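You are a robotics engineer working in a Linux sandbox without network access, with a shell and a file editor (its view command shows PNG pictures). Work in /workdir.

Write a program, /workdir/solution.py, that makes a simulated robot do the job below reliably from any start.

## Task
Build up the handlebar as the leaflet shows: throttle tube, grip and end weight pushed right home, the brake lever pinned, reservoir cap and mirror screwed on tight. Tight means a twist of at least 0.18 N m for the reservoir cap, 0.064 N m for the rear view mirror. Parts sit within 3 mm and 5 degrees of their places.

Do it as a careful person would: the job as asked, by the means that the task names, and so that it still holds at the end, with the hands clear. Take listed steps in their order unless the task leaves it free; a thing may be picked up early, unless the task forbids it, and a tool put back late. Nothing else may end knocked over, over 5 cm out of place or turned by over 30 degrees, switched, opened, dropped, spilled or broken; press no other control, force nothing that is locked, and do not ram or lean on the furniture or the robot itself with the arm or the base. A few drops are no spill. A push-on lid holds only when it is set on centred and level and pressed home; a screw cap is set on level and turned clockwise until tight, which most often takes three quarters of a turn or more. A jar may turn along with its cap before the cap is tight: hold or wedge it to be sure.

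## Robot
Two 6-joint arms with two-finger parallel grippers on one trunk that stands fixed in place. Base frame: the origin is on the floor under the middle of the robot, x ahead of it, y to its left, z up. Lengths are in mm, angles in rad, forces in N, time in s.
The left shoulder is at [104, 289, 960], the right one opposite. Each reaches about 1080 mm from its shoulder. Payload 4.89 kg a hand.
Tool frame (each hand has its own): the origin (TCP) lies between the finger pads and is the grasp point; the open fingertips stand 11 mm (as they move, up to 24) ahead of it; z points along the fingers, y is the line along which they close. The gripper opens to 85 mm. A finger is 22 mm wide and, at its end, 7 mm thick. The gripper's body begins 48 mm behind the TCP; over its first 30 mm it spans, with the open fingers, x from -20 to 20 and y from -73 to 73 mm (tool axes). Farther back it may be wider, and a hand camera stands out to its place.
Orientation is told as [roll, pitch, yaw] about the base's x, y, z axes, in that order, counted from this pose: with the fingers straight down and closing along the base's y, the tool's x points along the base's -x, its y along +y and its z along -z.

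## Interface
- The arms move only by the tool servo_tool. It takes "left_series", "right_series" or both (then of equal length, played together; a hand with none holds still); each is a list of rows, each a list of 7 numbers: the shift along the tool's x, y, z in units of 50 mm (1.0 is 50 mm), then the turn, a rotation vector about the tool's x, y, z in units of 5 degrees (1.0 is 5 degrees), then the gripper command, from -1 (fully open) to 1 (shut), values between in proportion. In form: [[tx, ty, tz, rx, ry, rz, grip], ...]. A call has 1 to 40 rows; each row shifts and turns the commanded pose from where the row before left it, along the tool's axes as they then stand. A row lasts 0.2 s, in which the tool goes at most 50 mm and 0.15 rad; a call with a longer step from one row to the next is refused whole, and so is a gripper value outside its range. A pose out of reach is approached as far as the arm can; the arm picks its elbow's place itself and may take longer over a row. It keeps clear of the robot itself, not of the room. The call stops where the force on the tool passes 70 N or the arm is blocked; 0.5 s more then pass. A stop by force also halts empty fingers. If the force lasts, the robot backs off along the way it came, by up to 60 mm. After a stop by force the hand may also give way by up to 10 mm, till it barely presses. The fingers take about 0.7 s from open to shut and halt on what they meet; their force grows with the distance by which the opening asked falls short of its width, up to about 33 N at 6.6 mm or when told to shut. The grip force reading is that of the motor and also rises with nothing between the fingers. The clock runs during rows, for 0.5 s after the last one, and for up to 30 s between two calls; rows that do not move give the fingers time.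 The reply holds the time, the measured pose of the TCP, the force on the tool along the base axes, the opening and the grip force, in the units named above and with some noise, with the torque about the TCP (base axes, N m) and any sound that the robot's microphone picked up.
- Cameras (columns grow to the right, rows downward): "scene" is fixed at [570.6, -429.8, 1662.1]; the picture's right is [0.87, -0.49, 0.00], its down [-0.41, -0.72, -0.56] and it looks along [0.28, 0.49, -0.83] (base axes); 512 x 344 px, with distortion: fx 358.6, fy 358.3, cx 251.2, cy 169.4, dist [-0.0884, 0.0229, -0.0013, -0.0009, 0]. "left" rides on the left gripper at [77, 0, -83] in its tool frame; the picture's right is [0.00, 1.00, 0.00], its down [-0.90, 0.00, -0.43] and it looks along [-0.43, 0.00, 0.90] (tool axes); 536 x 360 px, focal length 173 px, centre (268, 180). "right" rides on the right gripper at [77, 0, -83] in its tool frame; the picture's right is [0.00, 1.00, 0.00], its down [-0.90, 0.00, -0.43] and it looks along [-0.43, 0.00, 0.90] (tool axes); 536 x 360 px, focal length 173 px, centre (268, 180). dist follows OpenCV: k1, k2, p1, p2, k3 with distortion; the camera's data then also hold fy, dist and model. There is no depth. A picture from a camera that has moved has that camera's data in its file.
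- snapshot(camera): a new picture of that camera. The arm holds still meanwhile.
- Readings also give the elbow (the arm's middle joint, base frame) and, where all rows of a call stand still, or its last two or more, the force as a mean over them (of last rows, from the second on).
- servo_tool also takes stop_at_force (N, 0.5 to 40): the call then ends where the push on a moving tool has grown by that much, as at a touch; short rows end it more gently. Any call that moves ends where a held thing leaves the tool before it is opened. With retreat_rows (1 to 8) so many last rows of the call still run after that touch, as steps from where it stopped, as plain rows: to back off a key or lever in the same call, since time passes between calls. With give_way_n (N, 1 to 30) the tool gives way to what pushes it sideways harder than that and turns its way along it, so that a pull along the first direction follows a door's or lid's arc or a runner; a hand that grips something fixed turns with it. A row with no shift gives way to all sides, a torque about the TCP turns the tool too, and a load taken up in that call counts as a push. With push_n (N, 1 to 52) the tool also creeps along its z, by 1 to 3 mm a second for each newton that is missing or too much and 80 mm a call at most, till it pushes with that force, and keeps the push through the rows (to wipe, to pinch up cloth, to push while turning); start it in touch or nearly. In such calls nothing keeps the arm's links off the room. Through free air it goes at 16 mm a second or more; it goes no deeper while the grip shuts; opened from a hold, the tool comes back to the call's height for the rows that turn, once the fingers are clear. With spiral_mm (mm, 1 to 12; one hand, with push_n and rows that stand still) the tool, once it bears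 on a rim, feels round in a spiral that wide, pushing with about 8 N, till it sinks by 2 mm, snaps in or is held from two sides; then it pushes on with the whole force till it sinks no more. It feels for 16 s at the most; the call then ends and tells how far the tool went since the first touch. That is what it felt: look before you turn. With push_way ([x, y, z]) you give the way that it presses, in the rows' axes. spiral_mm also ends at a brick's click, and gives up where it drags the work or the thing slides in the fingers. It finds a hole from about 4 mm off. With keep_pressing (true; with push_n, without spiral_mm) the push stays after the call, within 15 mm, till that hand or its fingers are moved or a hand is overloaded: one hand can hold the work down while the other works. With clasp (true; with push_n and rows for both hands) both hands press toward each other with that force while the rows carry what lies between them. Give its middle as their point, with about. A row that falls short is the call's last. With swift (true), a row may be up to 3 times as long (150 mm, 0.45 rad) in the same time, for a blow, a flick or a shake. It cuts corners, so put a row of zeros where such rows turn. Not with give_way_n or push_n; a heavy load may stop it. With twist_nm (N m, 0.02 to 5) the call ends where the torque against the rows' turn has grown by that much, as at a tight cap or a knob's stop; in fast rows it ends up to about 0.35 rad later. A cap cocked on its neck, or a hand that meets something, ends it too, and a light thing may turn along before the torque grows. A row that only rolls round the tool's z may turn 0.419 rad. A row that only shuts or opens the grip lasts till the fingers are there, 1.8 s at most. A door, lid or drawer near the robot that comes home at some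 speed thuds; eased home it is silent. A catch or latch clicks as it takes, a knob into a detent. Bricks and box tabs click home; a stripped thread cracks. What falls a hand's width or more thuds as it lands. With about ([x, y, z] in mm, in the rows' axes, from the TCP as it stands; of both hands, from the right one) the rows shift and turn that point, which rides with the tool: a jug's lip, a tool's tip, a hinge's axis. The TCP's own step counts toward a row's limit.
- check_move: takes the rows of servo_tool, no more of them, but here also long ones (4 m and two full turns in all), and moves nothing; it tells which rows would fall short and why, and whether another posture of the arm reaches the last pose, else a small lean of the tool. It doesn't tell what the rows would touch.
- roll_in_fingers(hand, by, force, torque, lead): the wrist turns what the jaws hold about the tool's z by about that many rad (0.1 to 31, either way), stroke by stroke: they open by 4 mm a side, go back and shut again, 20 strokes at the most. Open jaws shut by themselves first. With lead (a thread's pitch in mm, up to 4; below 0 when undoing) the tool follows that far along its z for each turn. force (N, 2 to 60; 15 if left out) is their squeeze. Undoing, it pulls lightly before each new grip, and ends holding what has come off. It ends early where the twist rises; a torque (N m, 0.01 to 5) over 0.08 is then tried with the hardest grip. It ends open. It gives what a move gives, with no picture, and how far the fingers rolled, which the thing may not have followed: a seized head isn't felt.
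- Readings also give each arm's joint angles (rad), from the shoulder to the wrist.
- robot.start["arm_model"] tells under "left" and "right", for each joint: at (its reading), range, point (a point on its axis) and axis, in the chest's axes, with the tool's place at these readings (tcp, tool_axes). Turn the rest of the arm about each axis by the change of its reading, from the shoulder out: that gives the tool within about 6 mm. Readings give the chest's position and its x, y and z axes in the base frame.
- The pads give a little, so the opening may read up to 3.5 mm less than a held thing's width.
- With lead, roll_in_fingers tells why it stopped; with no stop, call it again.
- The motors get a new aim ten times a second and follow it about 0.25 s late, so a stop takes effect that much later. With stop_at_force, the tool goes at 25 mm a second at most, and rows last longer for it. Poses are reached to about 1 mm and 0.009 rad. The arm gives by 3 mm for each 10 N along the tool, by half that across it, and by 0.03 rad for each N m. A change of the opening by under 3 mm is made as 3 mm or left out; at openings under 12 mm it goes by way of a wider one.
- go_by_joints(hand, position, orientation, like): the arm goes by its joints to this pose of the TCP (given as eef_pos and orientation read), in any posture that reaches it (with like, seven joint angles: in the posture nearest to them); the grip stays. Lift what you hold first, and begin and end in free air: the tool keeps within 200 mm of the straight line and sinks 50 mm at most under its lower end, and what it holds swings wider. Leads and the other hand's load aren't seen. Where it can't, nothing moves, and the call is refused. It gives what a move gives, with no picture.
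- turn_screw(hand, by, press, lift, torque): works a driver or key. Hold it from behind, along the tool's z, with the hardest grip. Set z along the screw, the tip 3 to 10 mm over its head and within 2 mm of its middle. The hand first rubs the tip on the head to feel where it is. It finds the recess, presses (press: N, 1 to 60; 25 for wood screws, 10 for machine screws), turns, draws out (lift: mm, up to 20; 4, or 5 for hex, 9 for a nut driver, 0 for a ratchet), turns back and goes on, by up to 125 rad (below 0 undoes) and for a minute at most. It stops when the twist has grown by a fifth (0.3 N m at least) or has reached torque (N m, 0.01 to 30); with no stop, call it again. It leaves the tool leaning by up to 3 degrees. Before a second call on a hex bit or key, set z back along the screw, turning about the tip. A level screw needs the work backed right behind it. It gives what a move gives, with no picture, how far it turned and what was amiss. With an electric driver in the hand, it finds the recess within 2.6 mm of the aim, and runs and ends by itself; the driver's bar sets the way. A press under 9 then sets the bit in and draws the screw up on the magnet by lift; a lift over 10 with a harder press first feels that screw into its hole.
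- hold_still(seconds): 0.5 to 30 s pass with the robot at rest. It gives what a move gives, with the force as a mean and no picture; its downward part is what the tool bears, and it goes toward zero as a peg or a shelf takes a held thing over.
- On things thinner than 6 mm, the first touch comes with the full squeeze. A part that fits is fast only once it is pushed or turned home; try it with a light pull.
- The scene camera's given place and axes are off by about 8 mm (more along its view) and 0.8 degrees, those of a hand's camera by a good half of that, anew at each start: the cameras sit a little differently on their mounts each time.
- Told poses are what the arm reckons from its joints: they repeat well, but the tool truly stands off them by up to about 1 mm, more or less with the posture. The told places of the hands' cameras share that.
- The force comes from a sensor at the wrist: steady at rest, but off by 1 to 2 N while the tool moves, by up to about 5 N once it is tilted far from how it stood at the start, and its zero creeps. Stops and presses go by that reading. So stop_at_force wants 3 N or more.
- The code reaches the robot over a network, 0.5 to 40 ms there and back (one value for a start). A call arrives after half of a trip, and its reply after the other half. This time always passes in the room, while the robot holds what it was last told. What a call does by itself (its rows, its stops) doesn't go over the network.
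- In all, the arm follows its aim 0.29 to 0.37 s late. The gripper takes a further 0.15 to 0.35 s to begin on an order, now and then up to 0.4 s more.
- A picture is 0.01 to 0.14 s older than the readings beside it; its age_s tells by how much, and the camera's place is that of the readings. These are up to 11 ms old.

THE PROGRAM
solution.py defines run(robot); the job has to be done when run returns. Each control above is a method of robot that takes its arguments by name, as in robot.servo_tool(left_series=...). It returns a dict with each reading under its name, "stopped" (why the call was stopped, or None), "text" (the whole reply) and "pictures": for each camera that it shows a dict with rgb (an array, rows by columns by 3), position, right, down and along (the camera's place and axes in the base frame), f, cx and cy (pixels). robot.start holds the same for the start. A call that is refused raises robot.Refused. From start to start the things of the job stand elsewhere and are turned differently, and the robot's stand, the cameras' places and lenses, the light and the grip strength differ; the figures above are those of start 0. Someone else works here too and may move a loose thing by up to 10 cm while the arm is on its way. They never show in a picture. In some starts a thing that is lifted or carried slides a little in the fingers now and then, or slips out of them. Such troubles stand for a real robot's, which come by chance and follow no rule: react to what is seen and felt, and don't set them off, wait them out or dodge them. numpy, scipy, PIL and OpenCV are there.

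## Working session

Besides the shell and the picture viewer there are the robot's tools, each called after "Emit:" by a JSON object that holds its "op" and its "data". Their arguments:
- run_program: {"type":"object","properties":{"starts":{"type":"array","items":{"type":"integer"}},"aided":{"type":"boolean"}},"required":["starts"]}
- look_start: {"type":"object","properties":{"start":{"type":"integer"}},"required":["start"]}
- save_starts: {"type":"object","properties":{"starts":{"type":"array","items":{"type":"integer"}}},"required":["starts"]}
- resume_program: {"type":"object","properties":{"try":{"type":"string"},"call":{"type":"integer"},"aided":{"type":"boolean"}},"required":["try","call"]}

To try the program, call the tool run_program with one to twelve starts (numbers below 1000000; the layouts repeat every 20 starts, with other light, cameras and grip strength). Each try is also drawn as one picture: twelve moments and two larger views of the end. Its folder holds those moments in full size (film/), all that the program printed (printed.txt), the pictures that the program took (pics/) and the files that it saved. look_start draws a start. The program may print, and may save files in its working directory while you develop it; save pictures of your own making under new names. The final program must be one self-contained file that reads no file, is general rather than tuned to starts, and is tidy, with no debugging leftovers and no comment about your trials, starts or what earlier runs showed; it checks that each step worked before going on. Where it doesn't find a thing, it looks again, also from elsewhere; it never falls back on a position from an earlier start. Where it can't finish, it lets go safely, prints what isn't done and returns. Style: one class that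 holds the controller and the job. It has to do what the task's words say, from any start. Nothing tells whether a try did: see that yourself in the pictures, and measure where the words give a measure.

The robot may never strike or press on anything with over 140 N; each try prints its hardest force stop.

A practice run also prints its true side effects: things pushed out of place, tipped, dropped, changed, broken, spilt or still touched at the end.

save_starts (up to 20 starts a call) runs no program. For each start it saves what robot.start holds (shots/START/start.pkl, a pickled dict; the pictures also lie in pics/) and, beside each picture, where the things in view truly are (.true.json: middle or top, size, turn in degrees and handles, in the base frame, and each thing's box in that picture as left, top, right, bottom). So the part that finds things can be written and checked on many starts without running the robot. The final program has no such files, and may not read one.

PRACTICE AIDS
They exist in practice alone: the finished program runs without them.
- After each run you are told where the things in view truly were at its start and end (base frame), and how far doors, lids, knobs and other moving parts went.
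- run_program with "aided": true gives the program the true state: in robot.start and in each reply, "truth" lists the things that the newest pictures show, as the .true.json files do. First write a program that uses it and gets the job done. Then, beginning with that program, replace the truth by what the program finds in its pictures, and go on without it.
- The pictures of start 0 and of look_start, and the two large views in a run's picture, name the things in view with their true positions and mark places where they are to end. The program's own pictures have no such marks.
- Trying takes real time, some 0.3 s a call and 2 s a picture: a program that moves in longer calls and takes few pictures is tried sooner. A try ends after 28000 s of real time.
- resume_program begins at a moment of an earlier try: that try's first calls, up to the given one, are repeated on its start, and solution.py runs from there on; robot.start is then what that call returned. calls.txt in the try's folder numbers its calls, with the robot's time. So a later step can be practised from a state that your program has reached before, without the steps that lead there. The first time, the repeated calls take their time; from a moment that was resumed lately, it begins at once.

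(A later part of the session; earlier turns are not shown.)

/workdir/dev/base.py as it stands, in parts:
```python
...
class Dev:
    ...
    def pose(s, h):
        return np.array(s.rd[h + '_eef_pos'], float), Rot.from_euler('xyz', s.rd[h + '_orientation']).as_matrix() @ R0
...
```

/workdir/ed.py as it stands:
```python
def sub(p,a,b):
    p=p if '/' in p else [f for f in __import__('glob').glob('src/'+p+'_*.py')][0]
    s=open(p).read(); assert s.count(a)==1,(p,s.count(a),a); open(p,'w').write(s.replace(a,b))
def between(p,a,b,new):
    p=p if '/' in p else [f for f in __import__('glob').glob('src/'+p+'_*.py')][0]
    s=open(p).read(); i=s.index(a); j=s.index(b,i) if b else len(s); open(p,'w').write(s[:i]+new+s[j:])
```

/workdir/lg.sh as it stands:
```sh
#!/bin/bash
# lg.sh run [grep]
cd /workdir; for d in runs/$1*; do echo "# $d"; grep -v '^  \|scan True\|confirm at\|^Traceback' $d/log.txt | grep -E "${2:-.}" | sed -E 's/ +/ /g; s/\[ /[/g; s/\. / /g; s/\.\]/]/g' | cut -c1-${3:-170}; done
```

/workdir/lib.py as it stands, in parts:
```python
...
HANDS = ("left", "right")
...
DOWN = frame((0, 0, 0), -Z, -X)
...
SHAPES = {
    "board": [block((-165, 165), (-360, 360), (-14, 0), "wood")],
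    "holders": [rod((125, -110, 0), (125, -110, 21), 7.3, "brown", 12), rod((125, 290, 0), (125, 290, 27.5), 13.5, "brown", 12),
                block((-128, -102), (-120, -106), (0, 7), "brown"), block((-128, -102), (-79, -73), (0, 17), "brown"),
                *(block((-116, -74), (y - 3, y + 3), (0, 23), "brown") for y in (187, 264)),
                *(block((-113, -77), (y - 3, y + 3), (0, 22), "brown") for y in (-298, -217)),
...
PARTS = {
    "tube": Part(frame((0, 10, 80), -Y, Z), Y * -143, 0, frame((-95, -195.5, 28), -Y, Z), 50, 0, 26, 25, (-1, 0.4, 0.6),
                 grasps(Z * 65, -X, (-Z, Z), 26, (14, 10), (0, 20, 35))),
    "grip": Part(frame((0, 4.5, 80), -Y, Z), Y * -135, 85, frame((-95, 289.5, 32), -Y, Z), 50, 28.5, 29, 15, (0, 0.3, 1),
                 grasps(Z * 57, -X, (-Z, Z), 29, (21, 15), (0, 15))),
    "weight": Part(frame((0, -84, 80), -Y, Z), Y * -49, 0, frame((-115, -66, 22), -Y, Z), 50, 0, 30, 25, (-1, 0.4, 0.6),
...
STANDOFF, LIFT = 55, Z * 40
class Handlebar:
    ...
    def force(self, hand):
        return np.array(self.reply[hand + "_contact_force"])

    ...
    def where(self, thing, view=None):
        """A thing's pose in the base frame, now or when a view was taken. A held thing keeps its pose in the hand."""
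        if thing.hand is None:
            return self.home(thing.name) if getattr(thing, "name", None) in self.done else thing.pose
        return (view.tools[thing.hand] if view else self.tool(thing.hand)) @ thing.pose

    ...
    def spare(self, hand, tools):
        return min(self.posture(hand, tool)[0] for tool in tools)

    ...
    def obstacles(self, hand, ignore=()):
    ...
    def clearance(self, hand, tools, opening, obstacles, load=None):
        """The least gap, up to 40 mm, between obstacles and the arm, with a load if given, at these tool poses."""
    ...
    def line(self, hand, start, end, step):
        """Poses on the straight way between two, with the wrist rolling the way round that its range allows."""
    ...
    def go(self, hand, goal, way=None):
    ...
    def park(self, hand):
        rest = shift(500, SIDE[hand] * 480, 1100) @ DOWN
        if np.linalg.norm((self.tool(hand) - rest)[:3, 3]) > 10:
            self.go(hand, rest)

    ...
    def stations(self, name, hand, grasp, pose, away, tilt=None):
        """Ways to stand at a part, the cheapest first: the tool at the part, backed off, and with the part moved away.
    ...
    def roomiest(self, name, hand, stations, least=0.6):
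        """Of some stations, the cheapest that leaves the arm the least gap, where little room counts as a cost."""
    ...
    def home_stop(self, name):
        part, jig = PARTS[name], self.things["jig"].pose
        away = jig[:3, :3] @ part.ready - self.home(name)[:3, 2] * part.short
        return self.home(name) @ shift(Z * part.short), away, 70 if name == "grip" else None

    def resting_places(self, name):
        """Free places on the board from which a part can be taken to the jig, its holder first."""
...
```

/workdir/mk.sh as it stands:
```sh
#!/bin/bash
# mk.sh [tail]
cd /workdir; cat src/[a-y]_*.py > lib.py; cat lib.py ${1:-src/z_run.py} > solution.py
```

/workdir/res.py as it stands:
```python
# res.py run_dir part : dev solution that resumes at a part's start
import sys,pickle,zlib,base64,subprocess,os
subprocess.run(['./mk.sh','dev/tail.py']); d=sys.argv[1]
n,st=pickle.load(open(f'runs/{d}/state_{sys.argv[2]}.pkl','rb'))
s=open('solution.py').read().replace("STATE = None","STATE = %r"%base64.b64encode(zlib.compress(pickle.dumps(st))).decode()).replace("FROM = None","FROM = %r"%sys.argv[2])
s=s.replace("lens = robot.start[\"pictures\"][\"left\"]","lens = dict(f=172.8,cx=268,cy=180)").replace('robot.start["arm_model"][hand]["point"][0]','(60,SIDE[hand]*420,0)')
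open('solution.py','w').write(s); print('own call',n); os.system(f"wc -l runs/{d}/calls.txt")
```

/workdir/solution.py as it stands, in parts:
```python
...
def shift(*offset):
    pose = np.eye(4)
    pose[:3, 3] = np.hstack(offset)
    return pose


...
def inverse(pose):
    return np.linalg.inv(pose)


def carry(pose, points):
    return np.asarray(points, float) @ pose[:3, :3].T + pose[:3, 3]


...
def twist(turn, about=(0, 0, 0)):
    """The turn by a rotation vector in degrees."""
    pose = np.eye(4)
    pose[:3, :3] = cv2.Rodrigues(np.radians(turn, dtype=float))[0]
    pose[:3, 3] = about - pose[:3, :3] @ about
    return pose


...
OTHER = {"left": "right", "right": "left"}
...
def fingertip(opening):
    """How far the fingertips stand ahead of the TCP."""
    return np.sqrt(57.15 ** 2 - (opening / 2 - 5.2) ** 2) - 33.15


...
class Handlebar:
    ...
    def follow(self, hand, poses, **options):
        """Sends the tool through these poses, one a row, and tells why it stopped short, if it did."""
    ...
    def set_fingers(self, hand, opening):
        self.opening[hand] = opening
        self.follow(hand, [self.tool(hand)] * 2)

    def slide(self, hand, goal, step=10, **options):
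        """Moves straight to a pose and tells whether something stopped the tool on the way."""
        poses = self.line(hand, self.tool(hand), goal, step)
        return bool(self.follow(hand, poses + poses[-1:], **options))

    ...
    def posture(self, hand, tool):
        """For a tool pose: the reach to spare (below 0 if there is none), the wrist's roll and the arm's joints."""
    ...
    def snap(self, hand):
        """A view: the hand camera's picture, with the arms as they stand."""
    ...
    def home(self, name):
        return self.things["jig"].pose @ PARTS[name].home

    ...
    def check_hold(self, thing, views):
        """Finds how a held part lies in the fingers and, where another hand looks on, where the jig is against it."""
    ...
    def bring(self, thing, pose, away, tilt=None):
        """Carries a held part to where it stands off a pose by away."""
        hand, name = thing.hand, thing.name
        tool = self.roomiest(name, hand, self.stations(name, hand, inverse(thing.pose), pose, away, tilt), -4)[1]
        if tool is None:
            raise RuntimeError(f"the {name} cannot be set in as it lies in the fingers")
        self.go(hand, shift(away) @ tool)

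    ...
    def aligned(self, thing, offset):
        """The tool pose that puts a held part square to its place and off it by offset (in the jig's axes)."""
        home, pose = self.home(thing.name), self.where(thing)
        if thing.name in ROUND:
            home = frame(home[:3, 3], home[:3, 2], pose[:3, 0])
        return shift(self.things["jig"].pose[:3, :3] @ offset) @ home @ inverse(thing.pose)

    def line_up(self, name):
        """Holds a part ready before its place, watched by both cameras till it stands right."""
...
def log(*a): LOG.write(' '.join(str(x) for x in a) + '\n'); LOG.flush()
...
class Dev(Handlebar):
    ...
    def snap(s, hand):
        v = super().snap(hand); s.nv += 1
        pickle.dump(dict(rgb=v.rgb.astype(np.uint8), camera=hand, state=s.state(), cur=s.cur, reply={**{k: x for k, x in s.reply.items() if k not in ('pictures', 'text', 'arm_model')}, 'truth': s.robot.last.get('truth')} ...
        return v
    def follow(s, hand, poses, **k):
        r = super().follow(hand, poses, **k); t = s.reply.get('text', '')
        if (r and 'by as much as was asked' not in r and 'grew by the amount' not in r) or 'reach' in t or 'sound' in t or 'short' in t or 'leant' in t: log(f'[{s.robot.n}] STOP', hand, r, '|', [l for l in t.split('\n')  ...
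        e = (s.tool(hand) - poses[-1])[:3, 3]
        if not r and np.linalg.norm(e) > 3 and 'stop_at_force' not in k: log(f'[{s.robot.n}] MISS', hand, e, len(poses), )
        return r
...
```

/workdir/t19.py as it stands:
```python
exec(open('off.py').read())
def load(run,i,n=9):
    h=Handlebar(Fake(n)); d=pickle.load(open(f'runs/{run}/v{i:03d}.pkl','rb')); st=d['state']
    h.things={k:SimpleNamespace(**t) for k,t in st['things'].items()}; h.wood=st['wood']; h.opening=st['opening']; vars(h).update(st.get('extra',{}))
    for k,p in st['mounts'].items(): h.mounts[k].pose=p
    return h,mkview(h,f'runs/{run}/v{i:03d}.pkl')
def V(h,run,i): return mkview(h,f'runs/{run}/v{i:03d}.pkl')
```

```bash
cd /workdir && grep -h -B2 -A1 "STOP" runs/034_start9/log.txt | head -8 | cut -c1-260; grep -n "def ease_grip" -A9 runs/034_start9/solution.py; cat > t23.py <<'EOF'
exec(open('t19.py').read())
R='042_start12'; ims=[]
for R,last in (('042_start12',34),('042_start12',36),('042_start2',34),('042_start17',34),('035_start9',8)):
    try: h,v=load(R,last)
    except Exception as e: print(e); continue
    t=h.things['grip']; print(R,t.hand,carry(t.pose,Z*57),t.pose[:3,2].round(2).tolist(),fingertip(32.8))
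for R in ('042_start12','042_start2','042_start17'):
    h,v=load(R,32); t=h.things['grip']; print(R,t.hand,carry(t.pose,Z*57),t.pose[:3,2].round(2).tolist())
h,v=load('042_start12',32); hand='left'; B=h.things['board'].pose
for tilt in (70,80,85,90):
    tool=twist(h.home('grip')[:3,2]*(tilt-70),h.tool(hand)[:3,3])@h.tool(hand)
    print(tilt,carry(inverse(B),h.posture(hand,tool)[2]).round().tolist(),h.posture(hand,tool)[:2])
EOF
timeout 100 python3 t23.py; ./lg.sh 042_start17 'grip' 150 | cut -d' ' -f5-|head -12
```

```text
1110:    def ease_grip(self):
1111-        """Lets the grip spring back to round while the fingers are level, so that it cannot roll off them."""
1112-        hand, axis = self.things["grip"].hand, self.home("grip")[:3, 2]
1113-        tool, middle = self.tool(hand), self.where(self.things["grip"])[:3, 3]
1114-        self.slide(hand, shift(-70, 0, 30) @ twist(axis * 20, middle) @ tool, 8)
1115-        self.set_fingers(hand, EASED)
1116-        self.follow(hand, [self.tool(hand)] * 10)
1117-        self.slide(hand, twist(axis * 5, middle) @ tool, 5)
1118-
1119-    def start_grip(self):
042_start12 left [-0.07  0.47 12.4 ] [-1.0, -0.0, -0.0] 22.891792440998884
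042_start12 left [-0.17  0.54 13.25] [-1.0, -0.01, 0.01] 22.891792440998884
042_start2 right [0.05 0.07 0.71] [-1.0, -0.01, -0.02] 22.891792440998884
042_start17 left [-0.38  0.13  6.82] [-1.0, 0.0, -0.0] 22.891792440998884
035_start9 None [708.57 201.86 786.36] [-0.0, -1.0, 0.0] 22.891792440998884
042_start12 left [0.42 0.1  1.2 ] [-1.0, -0.0, -0.01]
042_start2 right [0.24 0.18 1.09] [-1.0, 0.0, -0.02]
042_start17 left [0.12 0.   8.02] [-1.0, 0.0, -0.02]
70 [[-175.0, -191.0, 146.0], [-243.0, -192.0, 171.0], [-266.0, -158.0, 68.0], [-160.0, -47.0, 77.0], [-431.0, 169.0, 262.0], [-520.0, 69.0, 262.0]] (np.float64(33.46175698514776), np.float64(72.69196025454015))
80 [[-184.0, -191.0, 115.0], [-255.0, -192.0, 128.0], [-260.0, -173.0, 19.0], [-154.0, -61.0, 29.0], [-431.0, 164.0, 193.0], [-521.0, 65.0, 193.0]] (np.float64(10.599016862091162), np.float64(80.73388714598273))
85 [[-186.0, -191.0, 99.0], [-258.0, -192.0, 106.0], [-253.0, -182.0, -5.0], [-148.0, -69.0, 6.0], [-436.0, 168.0, 127.0], [-527.0, 69.0, 127.0]] (np.float64(-4.283293110900672), np.float64(85.20307875161866))
90 [[-187.0, -191.0, 83.0], [-259.0, -192.0, 83.0], [-245.0, -191.0, -27.0], [-140.0, -77.0, -16.0], [-438.0, 168.0, 90.0], [-528.0, 70.0, 90.0]] (np.float64(-20.83187552613026), np.float64(89.82293518995006))

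locate at [-95.1 231.3 32.5] tilt 90 s.75/142,.76/142,.66/120 ERR [-0.1 -0.1 0.2] tilt 90
take at [-95.2 231.2 32.8] tilt 90 s.73/141,.75/146,.67/122,.71/153,.68/187,.64/180 l w28.4 F[0.6 -0.4 1 ]
check_hold at [-94.7 230.8 72.3] tilt 89 s.67/136 l w28.8 F[0 -0.6 -1.1] ERR [1.3 0.4 2 ] tilt 90
ease_grip off [-1 0.4 135.1] 0.3 s.67/136 l w33.2 F[1.9 1.1 0.1]
check_hold off [-0.3 0.9 135.4] 0.8 s.41/137,.65/97 l w33.2 F[2.1 0.9 0.2] ERR [0.3 -0.1 0.6] tilt 90
line_up off [-0.3 0.4 135.4] 0.4 s.41/137,.65/97 l w33.2 F[1.8 0.8 0.3]
check_hold off [0.4 -0.2 101 ] 1.4 s.30/115,.76/116 l w34.1 F[2.4 0.6 0.8] ERR [0.5 -1.5 0.2] tilt 90
start_grip True off [0 0.3 101.2] 1.4 s.30/115,.76/116 l w34.3 F[1.5 -0.1 0.1]
push False off [0.2 -0.1 6.4] 1.2 s.30/115,.76/116 l w34.3 F[0 -1.7 1.3]
push True off [0.4 -0 2.5] 0.7 s.30/115,.76/116 l w34.3 F[0.3 -2.3 0.7]
let_go off [0.4 -0 2.5] 0.7 s.30/115,.76/116
```

```bash
cd /workdir && ./lg.sh 042_start17 'pin' 150 | cut -d' ' -f1-3,5- |head -14; cat t18.py; python3 -c "
import pickle; s=pickle.load(open('shots/0/start.pkl','rb')); print(s['arm_model']['left']['range'])"
```

```text
# runs/042_start17
[186 v65 404s] locate at [155.5 -158 6.9] tilt 90 s.56/51,.73/48,.76/48 ERR [-0.5 -0.4 -0.4] tilt 90
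[186 v65 404s] move_over FAILED no hand can take the pin as it lies at [155.5 -158 6.9] tilt 90 s.56/51,.73/48,.76/48 ERR [-0.5 -0.4 -0.4] tilt 90
[186 v65 404s] free at [155.5 -158 6.9] tilt 90 s.56/51,.73/48,.76/48 ERR [-0.5 -0.4 -0.4] tilt 90
[186 v65 404s] free at [155.5 -158 6.9] tilt 90 s.56/51,.73/48,.76/48 ERR [-0.5 -0.4 -0.4] tilt 90
[192 v68 440s] locate at [155.2 -157.8 7 ] tilt 91 s.60/50,.68/48,.68/48 ERR [-0.8 -0.2 -0.3] tilt 90
[192 v68 440s] move_over FAILED no hand can take the pin as it lies at [155.2 -157.8 7 ] tilt 91 s.60/50,.68/48,.68/48 ERR [-0.8 -0.2 -0.3] tilt 9
[192 v68 440s] free at [155.2 -157.8 7 ] tilt 91 s.60/50,.68/48,.68/48 ERR [-0.8 -0.2 -0.3] tilt 90
[192 v68 440s] free at [155.2 -157.8 7 ] tilt 91 s.60/50,.68/48,.68/48 ERR [-0.8 -0.2 -0.3] tilt 90
[198 v71 476s] locate at [155.2 -158.1 7.2] tilt 94 s.57/49,.70/48,.71/48 ERR [-0.8 -0.5 -0 ] tilt 90
[198 v71 476s] move_over FAILED no hand can take the pin as it lies at [155.2 -158.1 7.2] tilt 94 s.57/49,.70/48,.71/48 ERR [-0.8 -0.5 -0 ] tilt 9
[198 v71 476s] free at [155.2 -158.1 7.2] tilt 94 s.57/49,.70/48,.71/48 ERR [-0.8 -0.5 -0 ] tilt 90
[198 v71 476s] free at [155.2 -158.1 7.2] tilt 94 s.57/49,.70/48,.71/48 ERR [-0.8 -0.5 -0 ] tilt 90
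[204 v74 511s] locate at [155.8 -158.1 6.4] tilt 90 s.62/49,.70/48,.68/48 ERR [-0.2 -0.5 -0.9] tilt 90
import sys; argv=sys.argv; sys.argv=['x']; exec(open('t17.py').read().split("if __name__")[0])
n=int(argv[1]); name=argv[2]; h,B=world(n)
for k in list(PARTS)[:list(PARTS).index(name)]: h.things[k].pose=h.home(k)
part=PARTS[name]
for lab,stop in (('pick',(h.things[name].pose,LIFT)),('home',h.home_stop(name))):
  for hand in HANDS:
    for gi,(c,g) in enumerate(part.grasps):
        st=h.stations(name,hand,g,*stop)
        for cost,(tool,backed,away) in st[:1]:
            legs=[([tool,*h.line(hand,tool,backed,12)],part.opening),([tool,*h.line(hand,tool,away,25)],part.width)]
            gaps={k:round(min(h.clearance(hand,p,o,[(h.where(t),SHAPES[k])]) for p,o in legs),1) for k,t in h.things.items() if k!=name}
            print(lab,hand,gi,len(st),round(cost),tool[:3,2].round(1),{k:float(v) for k,v in gaps.items() if v<4})
[[-2.96706, 2.96706], [-1.65806, 1.95477], [0.0, 0.0], [0.03491, 2.86234], [-1.15192, 4.76475], [-2.96706, 2.96706], [-3.05433, 3.05433]]
```

```bash
cd /workdir && ./lg.sh 042_start17 'pin' 150 | grep -v 'free\|FAILED no hand' | cut -d' ' -f1-3,5- |tail -n +6 | head -12; cat >> t19.py <<'EOF'
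def why(h,name,stop,grasps=None,top=1):
  part=PARTS[name]
  for hand in HANDS:
    for gi,(c,g) in enumerate(grasps or part.grasps):
        st=h.stations(name,hand,g,*stop); best=None
        for cost,(tool,backed,away) in st[:12]:
            legs=[([tool,*h.line(hand,tool,backed,12)],part.opening),([tool,*h.line(hand,tool,away,25)],part.width)]
            gaps={k:round(min(h.clearance(hand,p,o,[(h.where(t),SHAPES[k])]) for p,o in legs),1) for k,t in h.things.items() if k!=name}
            if best is None or min(gaps.values())>best[0]: best=(min(gaps.values()),cost,tool,gaps)
        if best: print(hand[0],gi,len(st),round(best[1]),best[2][:3,2].round(1),{k:float(v) for k,v in best[3].items() if v<4})
EOF
cat > t23.py <<'EOF'
exec(open('t19.py').read())
h,v=load('042_start17',66); t=h.things['pin']; print(inverse(h.things['board'].pose)@t.pose)
print('pick'); why(h,'pin',(t.pose,LIFT)); print('home'); why(h,'pin',h.home_stop('pin'))
t0=time.time(); print([(inverse(h.things['board'].pose)@p)[:3,2:].T.round().tolist() for p in islice(h.resting_places('pin'),8)],time.time()-t0)
EOF
timeout 200 python3 t23.py
```

```text
[210 v77 547s] locate at [155.6 -158.1 6.7] tilt 90 s.58/48,.70/48,.70/48 ERR [-0.5 -0.5 -0.6] tilt 90
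[216 v80 583s] locate at [155.2 -157.9 7.6] tilt 95 s.59/49,.70/46,.71/46 ERR [-0.8 -0.3 0.3] tilt 90
[224 v83 602s] take at [156.2 -157.7 7.1] tilt 91 s.61/47,.70/51,.71/51,.68/41,.57/51,.56/56 l w12.8 F[0.3 0.3 -1.1]
[226 v84 604s] check_hold at [156.3 -158 46.3] tilt 91 s.54/49 l w12.8 F[0.8 0.4 -1.4] ERR [0.3 0.6 0 ] tilt 89
[228 v84 618s] push True at [-115.4 -24.4 6.4] tilt 90 s.54/49 l w12.8 F[1 0.2 2 ]
[230 v84 621s] let_go at [-115.4 -24.4 6.4] tilt 90 s.54/49
[230 v84 621s] move_over at [-115.4 -24.4 6.4] tilt 90 s.54/49
[236 v87 637s] locate at [-114.5 -24.1 6.1] tilt 88 s.65/50,.65/51,.75/41 ERR [0.5 -0.5 -0.1] tilt 90
[244 v90 650s] take at [-115.5 -24.1 6.4] tilt 89 s.63/49,.68/49,.73/42,.63/24,.73/26,.67/27 l w12.8 F[0.9 1 -0.8]
[246 v91 651s] check_hold at [-115 -24.5 47.2] tilt 89 s.66/27 l w12.8 F[1 0.9 -1.7] ERR [-0 0.1 -0.1] tilt 90
[247 v91 658s] line_up FAILED the right hand finds no place to look from off [-0.2 0.9 31.2] 0.2 s.66/27 l w12.8 F[0.7 0.1 0.6]
[250 v91 682s] push True at [-115.5 -24.4 6.7] tilt 90 s.66/27 l w12.8 F[1.1 -0.2 -0.8]
[[   0.98    0.01    0.2   152.18]
 [   0.2     0.     -0.98 -142.61]
 [  -0.01    1.     -0.      7.13]
 [   0.      0.      0.      1.  ]]
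pick
l 9 5 40 [ 0.5  0.1 -0.9] {'board': -6.2, 'holders': -2.1}
l 10 7 45 [ 0.2 -0.4 -0.9] {'board': -2.1, 'holders': 0.9}
l 11 8 68 [ 0.1 -0.6 -0.8] {'board': 1.3, 'holders': 1.2}
l 12 7 53 [ 0.1 -0.7 -0.7] {'board': 1.8, 'holders': 1.2, 'jig': -11.4}
l 13 8 88 [ 0.1 -0.8 -0.6] {'board': 1.4, 'holders': 2.1, 'jig': -26.1, 'mirror': -5.1, 'grip': 2.5}
l 14 8 83 [ 0.1 -0.8 -0.6] {'board': -2.4, 'holders': 2.1, 'jig': -26.1, 'mirror': -5.1, 'grip': 2.5}
l 15 7 49 [ 0.1 -0.7 -0.7] {'board': 1.8, 'holders': 1.2, 'jig': -11.4}
l 16 8 63 [ 0.1 -0.6 -0.8] {'board': 1.3, 'holders': 1.2}
l 17 7 41 [ 0.2 -0.4 -0.9] {'board': -2.1, 'holders': 0.9}
l 18 5 35 [ 0.5  0.1 -0.9] {'board': -6.2, 'holders': -2.1}
r 0 4 67 [ 0.1  0.9 -0.5] {'board': -6.9, 'bench': -3.7, 'holders': -2.8}
r 4 4 55 [ 0.2  0.9 -0.4] {'board': -7.0, 'bench': -8.4, 'holders': -2.8}
r 5 5 80 [ 0.   0.8 -0.6] {'board': -4.3, 'holders': -0.2}
r 6 5 63 [ 0.1  0.7 -0.7] {'board': -4.8, 'holders': -0.6}
r 7 6 49 [ 0.1  0.7 -0.7] {'board': -5.2, 'holders': -0.9}
r 8 6 37 [ 0.2  0.5 -0.9] {'board': -5.4, 'holders': -1.1}
r 9 6 59 [ 0.3  0.1 -0.9] {'board': -3.0, 'holders': -0.7}
r 10 4 45 [ 0.7 -0.3 -0.7] {'board': -6.9, 'bench': 3.1, 'holders': -2.7, 'jig': 3.2, 'tube': 1.2, 'grip': -3.2, 'weight': -2.1, 'lever': -3.9}
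r 17 4 47 [ 0.7 -0.3 -0.7] {'board': -6.9, 'bench': 3.1, 'holders': -2.7, 'jig': 3.2, 'tube': 1.2, 'grip': -3.2, 'weight': -2.1, 'lever': -5.8}
r 18 6 60 [ 0.3  0.1 -0.9] {'board': -3.0, 'holders': -0.7}
r 19 6 37 [ 0.2  0.5 -0.9] {'board': -5.4, 'holders': -1.1}
r 20 6 48 [ 0.1  0.7 -0.7] {'board': -5.2, 'holders': -0.9}
r 21 5 62 [ 0.1  0.7 -0.7] {'board': -4.8, 'holders': -0.6}
r 22 5 78 [ 0.   0.8 -0.6] {'board': -4.3, 'holders': -0.2}
home
l 0 24 26 [ 0.4  0.4 -0.8] {}
l 1 32 14 [ 0.3  0.1 -0.9] {}
l 2 34 1 [ 0.  0. -1.] {}
l 3 30 21 [ 0.2  0.3 -0.9] {}
l 4 22 26 [-0.2 -0.5 -0.8] {}
l 5 21 32 [ 0.3  0.5 -0.8] {'jig': 2.1}
l 6 20 36 [ 0.4  0.6 -0.7] {'jig': 1.3}
l 7 19 37 [ 0.1  0.8 -0.6] {'jig': 0.9}
l 8 16 51 [ 0.7  0.6 -0.4] {'jig': -1.8}
l 19 20 41 [ 0.8  0.5 -0.4] {'jig': -1.0, 'grip': 3.4}
l 20 21 33 [ 0.7  0.3 -0.6] {'jig': 0.9}
l 21 22 29 [ 0.7  0.2 -0.7] {'jig': 1.3}
l 22 23 23 [ 0.6 -0.1 -0.8] {'jig': 2.1}
r 0 8 23 [ 0.4  0.4 -0.8] {}
r 4 6 34 [ 0.3  0.5 -0.8] {}
r 5 7 36 [ 0.3  0.5 -0.8] {'jig': 2.1}
r 6 9 40 [ 0.4  0.6 -0.7] {'jig': 1.3}
r 7 8 42 [ 0.1  0.8 -0.6] {'jig': 0.9}
r 8 8 55 [ 0.   0.9 -0.4] {'jig': 1.3, 'grip': 3.3}
r 19 11 48 [ 0.   0.9 -0.4] {'jig': 1.3, 'grip': 3.3, 'lever': 1.5}
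r 20 11 31 [ 0.7  0.4 -0.6] {'jig': 0.9}
r 21 11 27 [ 0.6  0.4 -0.7] {'jig': 1.3}
r 22 9 23 [ 0.5  0.3 -0.8] {'jig': 2.1}
[[[0.0, 1.0, 0.0], [-115.0, -40.0, 6.0]], [[-0.0, -1.0, 0.0], [-115.0, -10.0, 6.0]], [[0.0, 1.0, 0.0], [-115.0, -10.0, 6.0]], [[-0.0, -1.0, 0.0], [-115.0, 20.0, 6.0]], [[0.0, 1.0, 0.0], [-115.0, 20.0, 6.0]], [[-0.0, -1.0, 0.0], [-115.0, 50.0, 6.0]], [[0.0, 1.0, 0.0], [-115.0, 50.0, 6.0]], [[-0.0, -1.0, 0.0], [-115.0, 80.0, 6.0]]] 30.17237091064453
```

```bash
cd /workdir && cat > /tmp/e.py <<'EOF'
from ed import *
s=open('res.py').read()
if 'argv[3:]' not in s:
    s=s.replace("open('solution.py','w').write(s)","s+=''.join(open(f).read() for f in sys.argv[3:])\nopen('solution.py','w').write(s)")
    open('res.py','w').write(s)
EOF
PYTHONPATH=. python3 /tmp/e.py; cat > dev/x1.py <<'EOF'

def set_in(s, name):
    hand = s.things[name].hand
    s.bring(s.things[name], *s.home_stop(name))
    def look(tag):
        try: s.check_hold(s.things['grip'], [s.snap(hand), s.snap(OTHER[hand])])
        finally: log('   ', tag, 'in tool', carry(s.things['grip'].pose, Z * 57), 'ff', s.reply[hand + '_finger_force'])
    for trial, (first, eased) in enumerate(((28.5, 32.5), (28.5, 31.5), (28.5, 33.5), (30.5, None), (28.5, 32.5))):
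        if first != 28.5: s.set_fingers(hand, 26); s.set_fingers(hand, first)
        s.line_up('grip'); log('TRIAL', first, eased)
        s.slide(hand, s.aligned(s.things['grip'], Y * -118.5), 2, stop_at_force=3); look('touch')
        if eased:
            s.opening[hand] = eased; t = s.tool(hand)
            s.follow(hand, [t] * 2 + [shift(Y * 0.25 * k) @ t for k in range(1, 9)]); look('eased')
        s.slide(hand, s.aligned(s.things['grip'], Y * -100), 1.5, stop_at_force=5); look('fed')
        s.set_fingers(hand, 28.5)
        s.slide(hand, s.aligned(s.things['grip'], Y * -135), 3)
    raise SystemExit
Dev.set_in = set_in
EOF
python3 res.py 042_start12 grip dev/x1.py
```

```text
300 runs/042_start12/calls.txt
own call 62
```

Emit:
{"op": "resume_program", "data": {"try": "042_start12", "call": 62, "aided": true}}

```text
start 12: the program ran to its end; ended at 311 s after 94 calls; force stops 0; side effects: bar grip is still touched; picture: runs/043_start12/film.png
truly, at the start (base frame, mm): throttle tube middle [709.0, -288.0, 782.0], turned -33.0 degrees; rubber grip middle [709.0, 200.0, 786.0], turned -122.0 degrees; bar end weight middle [689.0, -126.0, 776.0], turned -92.0 degrees; brake lever middle [911.0, -265.0, 770.0], turned -90.0 degrees; pivot pin middle [950.0, -163.0, 760.0], turned -166.0 degrees; rubber diaphragm middle [785.0, 346.0, 748.0], turned 13.0 degrees; diaphragm plate middle [886.0, 343.0, 748.0], turned 7.0 degrees; reservoir cap middle [869.0, 195.0, 763.0], turned -90.0 degrees; rear view mirror middle [929.0, 265.0, 835.0], turned -90.0 degrees; handlebar board middle [804.0, -30.0, 761.0], turned -90.0 degrees; handlebar middle [819.0, -4.0, 812.0], turned -90.0 degrees
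truly, at the end (base frame, mm): throttle tube middle [804.0, -109.0, 833.0], turned -180.0 degrees; rubber grip middle [804.0, -220.0, 834.0], turned -2.0 degrees; bar end weight middle [689.0, -126.0, 776.0], turned -108.0 degrees; brake lever middle [911.0, -265.0, 770.0], turned -90.0 degrees; pivot pin middle [952.0, -163.0, 761.0], turned -166.0 degrees; rubber diaphragm middle [785.0, 347.0, 748.0], turned 13.0 degrees; reservoir cap middle [869.0, 195.0, 763.0], turned -90.0 degrees; rear view mirror middle [929.0, 265.0, 835.0], turned -90.0 degrees; handlebar board middle [804.0, -30.0, 761.0], turned -90.0 degrees; handlebar middle [819.0, -4.0, 812.0], turned -90.0 degrees; handlebar leaflet middle [1128.0, -1.0, 873.0], turned -84.0 degrees
```

```bash
cd /workdir && grep -v 'confirm\|free\|line_up' runs/043*/log.txt | sed -E 's/ +/ /g; s/^\[[^]]*\] grip //; s/ s[.0-9,\/]+//' | cut -c1-130 | head -50
```

```text
locate at [-95.1 231.2 32.5] tilt 90 ERR [-0.2 1.1 0.2] tilt 90
take at [-95.5 230.9 33.1] tilt 90 l w28.3 F[ 0. -0.6 1. ]
check_hold at [-95.3 231.2 73. ] tilt 89 l w28.9 F[-0.5 0.2 -0.3] ERR [0.6 1.2 2.7] tilt 90
[20] MISS right [ 0.8 -3. 0. ] 18
check_hold off [ 1.5 1.1 134. ] 0.9 l w28.9 F[2.1 0.3 3. ] ERR [-1.6 0.3 0.9] tilt 90
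TRIAL 28.5 32.5
check_hold off [ 0.2 0.7 120.3] 0.9 l w28.9 F[2.2 0. 3.1] ERR [-1.9 0.4 0.9] tilt 89
 touch in tool [0.6 0.1 2.8] ff 1.3
check_hold off [ 0.3 -2.8 120.2] 4.8 l w33.3 F[2.6 0. 3.9] ERR [-0.5 0.5 -0. ] tilt 92
 eased in tool [-0. 0.3 10.3] ff 1.1
check_hold off [ -0. -0.1 102.5] 4.6 l w33.3 F[ 2.2 -0.3 3. ] ERR [-0.1 0.5 -0.1] tilt 91
 fed in tool [-2.9 0.4 14.8] ff 1.6
check_hold off [ -0.2 1.1 135.8] 0.7 l w32.8 F[2.8 1. 3.5] ERR [-0. -0.2 -0.6] tilt 90
TRIAL 28.5 31.5
check_hold off [ -0.5 -0.7 118.4] 0.4 l w32.5 F[2.4 0.1 3.2] ERR [-0. 0.2 -0.4] tilt 90
 touch in tool [-3.3 0.1 15.2] ff 11.8
check_hold off [ 0.1 0.2 116. ] 4.8 l w33.5 F[1.6 0.3 4.4] ERR [-0.4 -0.2 -0.6] tilt 91
 eased in tool [-1.6 0.4 19. ] ff 5.5
check_hold off [ 0.6 0.2 101. ] 1.2 l w32.8 F[ 2.9 -1.8 4.2] ERR [-0.2 2. -0.8] tilt 90
 fed in tool [-0.6 0.5 18.8] ff 3.6
check_hold off [ -0.2 1.4 135. ] 0.2 l w32.8 F[3.4 0.9 4. ] ERR [-0. -0. -0.5] tilt 89
TRIAL 28.5 33.5
check_hold off [ -0.2 0.1 117.7] 0.4 l w32.8 F[2.7 0. 3.5] ERR [ 0.2 1. -0.7] tilt 90
 touch in tool [-1.7 0.6 19.3] ff 13.3
check_hold off [ 0.5 -0. 114.8] 4.1 l w34.1 F[3. 0.4 3.4] ERR [ 0.4 -0.1 0.3] tilt 90
 eased in tool [-0.1 1. 21.8] ff 0.3
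check_hold off [ -0.3 -0.4 100.5] 0.4 l w34.1 F[3.1 0.9 3.6] ERR [-0.4 -0.1 -0.2] tilt 90
 fed in tool [-0.1 1. 22.1] ff 0.6
check_hold off [ -0.6 1.8 134.9] 0.5 l w34.1 F[3.2 0.7 4. ] ERR [-0.1 -0.5 0.2] tilt 90
TRIAL 30.5 None
check_hold off [ -0.1 -0.5 118.3] 0.3 l w34.1 F[3.1 0.2 4.6] ERR [-0.2 0.1 -0.1] tilt 90
 touch in tool [ 0.2 1.1 22.1] ff 9.9
check_hold off [ 0.1 -1.3 100.6] 0.4 l w34.1 F[3.3 0.7 4.2] ERR [-0.3 1. 0.8] tilt 90
 fed in tool [ 0.1 1. 22.1] ff 9.9
check_hold off [ -0.6 1.4 134.5] 0.4 l w34.1 F[3.3 1. 3.8] ERR [0.4 0.3 0.4] tilt 90
TRIAL 28.5 32.5
check_hold off [ 0.1 -1.1 117.6] 0.4 l w34.1 F[3.3 1. 4.1] ERR [-0.4 0.9 -0. ] tilt 90
 touch in tool [ 0.2 1. 21.9] ff 18.0
check_hold off [ -0.2 -1.2 116.7] 0.3 l w34.1 F[3.4 0.8 3.8] ERR [-0.3 0.8 -0.3] tilt 90
 eased in tool [ 0.1 1. 22.1] ff 3.8
check_hold off [ 0.4 -0.3 99.3] 0.4 l w34.1 F[2.8 0.8 4.1] ERR [0.2 0.2 0.5] tilt 89
 fed in tool [ 0.3 1. 21.9] ff 4.0
== grip cpu 40
```

```bash
cd /workdir && cat > dev/x2.py <<'EOF'

def build(s, name):
    for hand, y, yaw, tilt in (('left', 300, 0, 70), ('left', 300, 50, 80), ('right', -300, 0, 70)):
        s.park(OTHER[hand])
        pose = shift(750, y, 1100) @ twist(Z * yaw) @ twist(Y * -tilt) @ DOWN @ twist(Z * 90)
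        s.go(hand, pose)
        for back in range(2):
            q = np.array(s.reply[hand + '_joint angles']); log(hand, 'q', q.round(2).tolist(), s.posture(hand, pose)[:2])
            like = q.copy(); like[4] += np.pi * np.sign(q[5]); like[5] *= -1; like[6] -= np.pi * np.sign(q[6])
            try:
                t0 = s.reply['time_s']
                s.reply.update(s.robot.go_by_joints(hand=hand, position=list(s.reply[hand + '_eef_pos']), orientation=list(s.reply[hand + '_orientation']), like=like.tolist()))
                log('ok', s.reply['stopped'], s.reply['time_s'] - t0, np.array(s.reply[hand + '_joint angles']).round(2).tolist(), (s.tool(hand) - pose)[:3, 3], s.reply[hand + '_elbow'], s.force(hand))
                if back == 0:
                    s.snap(OTHER[hand])
                    s.follow(hand, [twist(Y * 4 * k, pose[:3, 3]) @ pose for k in range(1, 11)]); log('  tilt-40', np.array(s.reply[hand + '_joint angles']).round(2).tolist(), s.reply['text'][-100:])
                    s.follow(hand, [twist(Y * 4 * k, pose[:3, 3]) @ pose for k in range(9, -1, -1)])
            except s.robot.Refused as e: log('refused', e); break
    raise SystemExit
Dev.build = build
EOF
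python3 res.py 042_start12 grip dev/x2.py
```

```text
300 runs/042_start12/calls.txt
own call 62
```

Emit:
{"op": "resume_program", "data": {"try": "042_start12", "call": 62}}

```text
start 12: the program ran to its end; ended at 194 s after 20 calls; force stops 0; side effects: none; picture: runs/044_start12/film.png
truly, at the start (base frame, mm): throttle tube middle [709.0, -288.0, 782.0], turned -33.0 degrees; rubber grip middle [709.0, 200.0, 786.0], turned -122.0 degrees; bar end weight middle [689.0, -126.0, 776.0], turned -92.0 degrees; brake lever middle [911.0, -265.0, 770.0], turned -90.0 degrees; pivot pin middle [950.0, -163.0, 760.0], turned -166.0 degrees; rubber diaphragm middle [785.0, 346.0, 748.0], turned 13.0 degrees; diaphragm plate middle [886.0, 343.0, 748.0], turned 7.0 degrees; reservoir cap middle [869.0, 195.0, 763.0], turned -90.0 degrees; rear view mirror middle [929.0, 265.0, 835.0], turned -90.0 degrees; handlebar board middle [804.0, -30.0, 761.0], turned -90.0 degrees; handlebar middle [819.0, -4.0, 812.0], turned -90.0 degrees
truly, at the end (base frame, mm): throttle tube middle [804.0, -83.0, 833.0], turned 179.0 degrees; rubber grip middle [709.0, 200.0, 786.0], turned -127.0 degrees; bar end weight middle [689.0, -126.0, 776.0], turned -93.0 degrees; brake lever middle [911.0, -265.0, 770.0], turned -90.0 degrees; pivot pin middle [952.0, -163.0, 761.0], turned -166.0 degrees; rubber diaphragm middle [785.0, 346.0, 748.0], turned 13.0 degrees; diaphragm plate middle [886.0, 343.0, 748.0], turned 7.0 degrees; reservoir cap middle [869.0, 195.0, 763.0], turned -90.0 degrees; rear view mirror middle [929.0, 265.0, 835.0], turned -90.0 degrees; handlebar board middle [804.0, -30.0, 761.0], turned -90.0 degrees
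```

```bash
cd /workdir && cut -c1-260 runs/044*/log.txt | head -30
```

```text
left q [-0.03, 0.34, 0.0, 2.0, 3.55, 1.54, -1.58] (np.float64(147.60604299770063), np.float64(90.60006947676482))
ok None 0.8000000000000114 [-0.03, 0.34, 0.0, 2.0, 3.55, 1.54, -1.58] [-0.4  0.   0.1] [201.0, 418.0, 1360.8] [2.5 0.5 4.1]
  tilt-40 [-0.02, 0.25, 0.0, 1.61, 2.38, 1.56, -1.59] ]
chest position: [0.1, -0.1, 959.8]
chest axes: [[1.0, 0.0, 0.0], [0.0, 1.0, 0.0], [0.0, 0.0, 1.0]]
left q [-0.03, 0.34, 0.0, 2.0, 3.56, 1.54, -1.58] (np.float64(147.60604299770063), np.float64(90.60006947676482))
ok None 0.8000000000000114 [-0.03, 0.34, 0.0, 2.0, 3.56, 1.54, -1.58] [ 0.4  0.3 -0.9] [203.0, 418.0, 1360.1] [2.1 0.5 3.4]
left q [0.3, 0.65, 0.0, 1.61, 3.41, 2.7, -1.19] (np.float64(37.33618059414262), np.float64(67.90505345731215))
ok None 0.8999999999999773 [0.3, 0.65, 0.0, 1.61, 3.41, 2.7, -1.19] [-0.7 -0.4  0.3] [303.0, 339.3, 1299.0] [ 0.5 -0.8  2.8]
  tilt-40 [0.26, 0.48, 0.0, 1.45, 2.22, 2.54, -0.97] ]
chest position: [0.1, -0.1, 959.8]
chest axes: [[1.0, 0.0, 0.0], [0.0, 1.0, 0.0], [0.0, 0.0, 1.0]]
left q [0.3, 0.64, 0.0, 1.61, 3.39, 2.7, -1.18] (np.float64(37.33618059414262), np.float64(67.90505345731215))
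ok None 0.8000000000000114 [0.3, 0.64, 0.0, 1.61, 3.39, 2.7, -1.18] [ 0.  -0.5  0.4] [301.8, 339.1, 1300.0] [0.5 0.4 2.4]
right q [-0.03, 0.34, 0.0, 2.0, 3.55, 1.54, 1.56] (np.float64(147.60604299770063), np.float64(89.4084790611434))
ok None 0.799999999999983 [-0.03, 0.34, 0.0, 2.0, 3.55, 1.54, 1.56] [-0.7  0.   0.1] [199.9, -416.9, 1360.9] [-0.6 -0.1 -6.1]
  tilt-40 [-0.02, 0.25, 0.0, 1.62, 2.38, 1.56, 1.55]  position: [0.1, -0.1, 959.8]
chest axes: [[1.0, 0.0, 0.0001], [0.0, 1.0, 0.0], [-0.0001, 0.0, 1.0]]
right q [-0.03, 0.34, 0.0, 2.0, 3.56, 1.54, 1.57] (np.float64(147.60604299770063), np.float64(89.4084790611434))
ok None 0.799999999999983 [-0.03, 0.34, 0.0, 2.0, 3.56, 1.54, 1.57] [ 0.4 -0.6  0.2] [201.9, -418.0, 1359.9] [-0.8  0.3 -6.2]
```

```bash
cd /workdir && sed -i 's/like\[4\] += np.pi/like[4] -= np.pi/; s/, s.reply\[.text.\]\[-100:\])/, "reach" in s.reply["text"])/' dev/x2.py && python3 res.py 042_start12 grip dev/x2.py
```

```text
300 runs/042_start12/calls.txt
own call 62
```

Emit:
{"op": "resume_program", "data": {"try": "042_start12", "call": 62}}

```text
start 12: the program ran to its end; ended at 203 s after 16 calls; force stops 0; side effects: none; picture: runs/045_start12/film.png
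truly, at the start (base frame, mm): throttle tube middle [709.0, -288.0, 782.0], turned -33.0 degrees; rubber grip middle [709.0, 200.0, 786.0], turned -122.0 degrees; bar end weight middle [689.0, -126.0, 776.0], turned -92.0 degrees; brake lever middle [911.0, -265.0, 770.0], turned -90.0 degrees; pivot pin middle [950.0, -163.0, 760.0], turned -166.0 degrees; rubber diaphragm middle [785.0, 346.0, 748.0], turned 13.0 degrees; diaphragm plate middle [886.0, 343.0, 748.0], turned 7.0 degrees; reservoir cap middle [869.0, 195.0, 763.0], turned -90.0 degrees; rear view mirror middle [929.0, 265.0, 835.0], turned -90.0 degrees; handlebar board middle [804.0, -30.0, 761.0], turned -90.0 degrees; handlebar middle [819.0, -4.0, 812.0], turned -90.0 degrees
truly, at the end (base frame, mm): throttle tube middle [804.0, -83.0, 833.0], turned 179.0 degrees; rubber grip middle [709.0, 200.0, 786.0], turned -127.0 degrees; bar end weight middle [689.0, -126.0, 776.0], turned -93.0 degrees; brake lever middle [911.0, -265.0, 770.0], turned -90.0 degrees; pivot pin middle [952.0, -163.0, 761.0], turned -166.0 degrees; rubber diaphragm middle [785.0, 346.0, 748.0], turned 13.0 degrees; diaphragm plate middle [886.0, 343.0, 748.0], turned 7.0 degrees; reservoir cap middle [869.0, 195.0, 763.0], turned -90.0 degrees; rear view mirror middle [929.0, 265.0, 835.0], turned -90.0 degrees; handlebar board middle [804.0, -30.0, 761.0], turned -90.0 degrees
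```

```bash
cd /workdir && cut -c1-330 runs/045*/log.txt | head -30
```

```text
left q [-0.03, 0.34, 0.0, 2.0, 3.56, 1.53, -1.58] (np.float64(147.60604299770063), np.float64(90.60006947676482))
ok None 5.0 [-0.03, 0.27, 0.0, 1.54, -0.12, -1.54, 1.56] [-0.2 -0.4  0.6] [172.0, 416.1, 1370.0] [2.6 0.8 4.4]
  tilt-40 [-0.02, 0.64, 0.0, 0.78, -1.16, -1.56, 1.55] False
left q [-0.03, 0.27, 0.0, 1.54, -0.11, -1.54, 1.56] (np.float64(147.60604299770063), np.float64(90.60006947676482))
ok None 5.0 [-0.03, 0.34, 0.0, 2.0, 3.56, 1.54, -1.58] [ 0.9  1.  -0.1] [203.0, 418.0, 1360.0] [2.4 0.4 3.7]
left q [0.3, 0.65, 0.0, 1.61, 3.4, 2.7, -1.18] (np.float64(37.33618059414262), np.float64(67.90505345731215))
refused it found no way there; nothing moved
right q [-0.03, 0.34, 0.0, 2.0, 3.56, 1.54, 1.56] (np.float64(147.60604299770063), np.float64(89.4084790611434))
ok None 4.899999999999977 [-0.03, 0.26, 0.0, 1.55, -0.1, -1.54, -1.59] [-0.1 -0.8 -0.1] [172.0, -416.9, 1369.9] [-0.5  0.4 -5.6]
  tilt-40 [-0.02, 0.64, 0.0, 0.78, -1.16, -1.56, -1.59] False
right q [-0.03, 0.27, 0.0, 1.54, -0.11, -1.54, -1.58] (np.float64(147.60604299770063), np.float64(89.4084790611434))
ok None 4.900000000000006 [-0.03, 0.34, 0.0, 2.0, 3.56, 1.54, 1.56] [ 0.9 -1.2 -0.1] [202.9, -417.8, 1359.8] [-0.3  0.6 -6.2]
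```

```bash
cd /workdir && cat > t23.py <<'EOF'
exec(open('t19.py').read())
h,v=load('042_start12',47); t=h.things['grip']; hand='right'
h.opening[hand]=28.5
tool=h.roomiest('grip',hand,h.stations('grip',hand,inverse(t.pose),*h.home_stop('grip')),-4)[1]
goal=shift(h.home_stop('grip')[1])@tool; B=inverse(h.things['board'].pose)
for p in (h.tool(hand),goal):
    print((B@p)[:3,2:].T,h.posture(hand,p)[:2],{k:round(h.clearance(hand,[p],28.5,[(h.where(x),SHAPES[k])],t),1) for k,x in h.things.items() if k!='grip'})
start=h.tool(hand); ob=h.obstacles(hand)
for rise in (30,70,120):
    level=max(start[2,3],goal[2,3])+rise; high=[shift(0,0,level-p[2,3])@p for p in (start,goal)]; way=[start,*high,goal]
    legs=[h.line(hand,a,b,25) for a,b in zip(way,way[1:])]
    print(rise,[(round(h.spare(hand,l)),round(h.clearance(hand,l,28.5,ob,t),1)) for l in legs])
EOF
timeout 200 python3 t23.py
```

```text
[[  -0.01    0.03   -1.  ]
 [  53.05 -150.58   68.08]] (np.float64(81.00549708699077), np.float64(81.43424430910355)) {'board': np.float64(38.7), 'bench': np.float64(40.0), 'holders': np.float64(27.4), 'jig': np.float64(12.1), 'leaflet': np.float64(40.0), 'weight': np.float64(40.0), 'lever': np.float64(24.1), 'mirror': np.float64(40.0), 'cap': np.float64(40.0), 'diaphragm': np.float64(40.0), 'plate': np.float64(40.0), 'pin': np.float64(40.0), 'tube': np.float64(10.1)}
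[[   0.94   -0.     -0.34]
 [  -9.54 -184.38   83.97]] (np.float64(147.60524893742902), np.float64(92.66808255848227)) {'board': np.float64(24.9), 'bench': np.float64(17.0), 'holders': np.float64(23.2), 'jig': np.float64(12.7), 'leaflet': np.float64(40.0), 'weight': np.float64(40.0), 'lever': np.float64(40.0), 'mirror': np.float64(40.0), 'cap': np.float64(40.0), 'diaphragm': np.float64(40.0), 'plate': np.float64(40.0), 'pin': np.float64(40.0), 'tube': np.float64(15.5)}
30 [(73, np.float64(5.5)), (110, np.float64(0.1)), (148, np.float64(12.7))]
70 [(64, np.float64(5.4)), (101, np.float64(31.4)), (148, np.float64(12.7))]
120 [(50, np.float64(5.5)), (87, np.float64(40.0)), (148, np.float64(12.7))]
```

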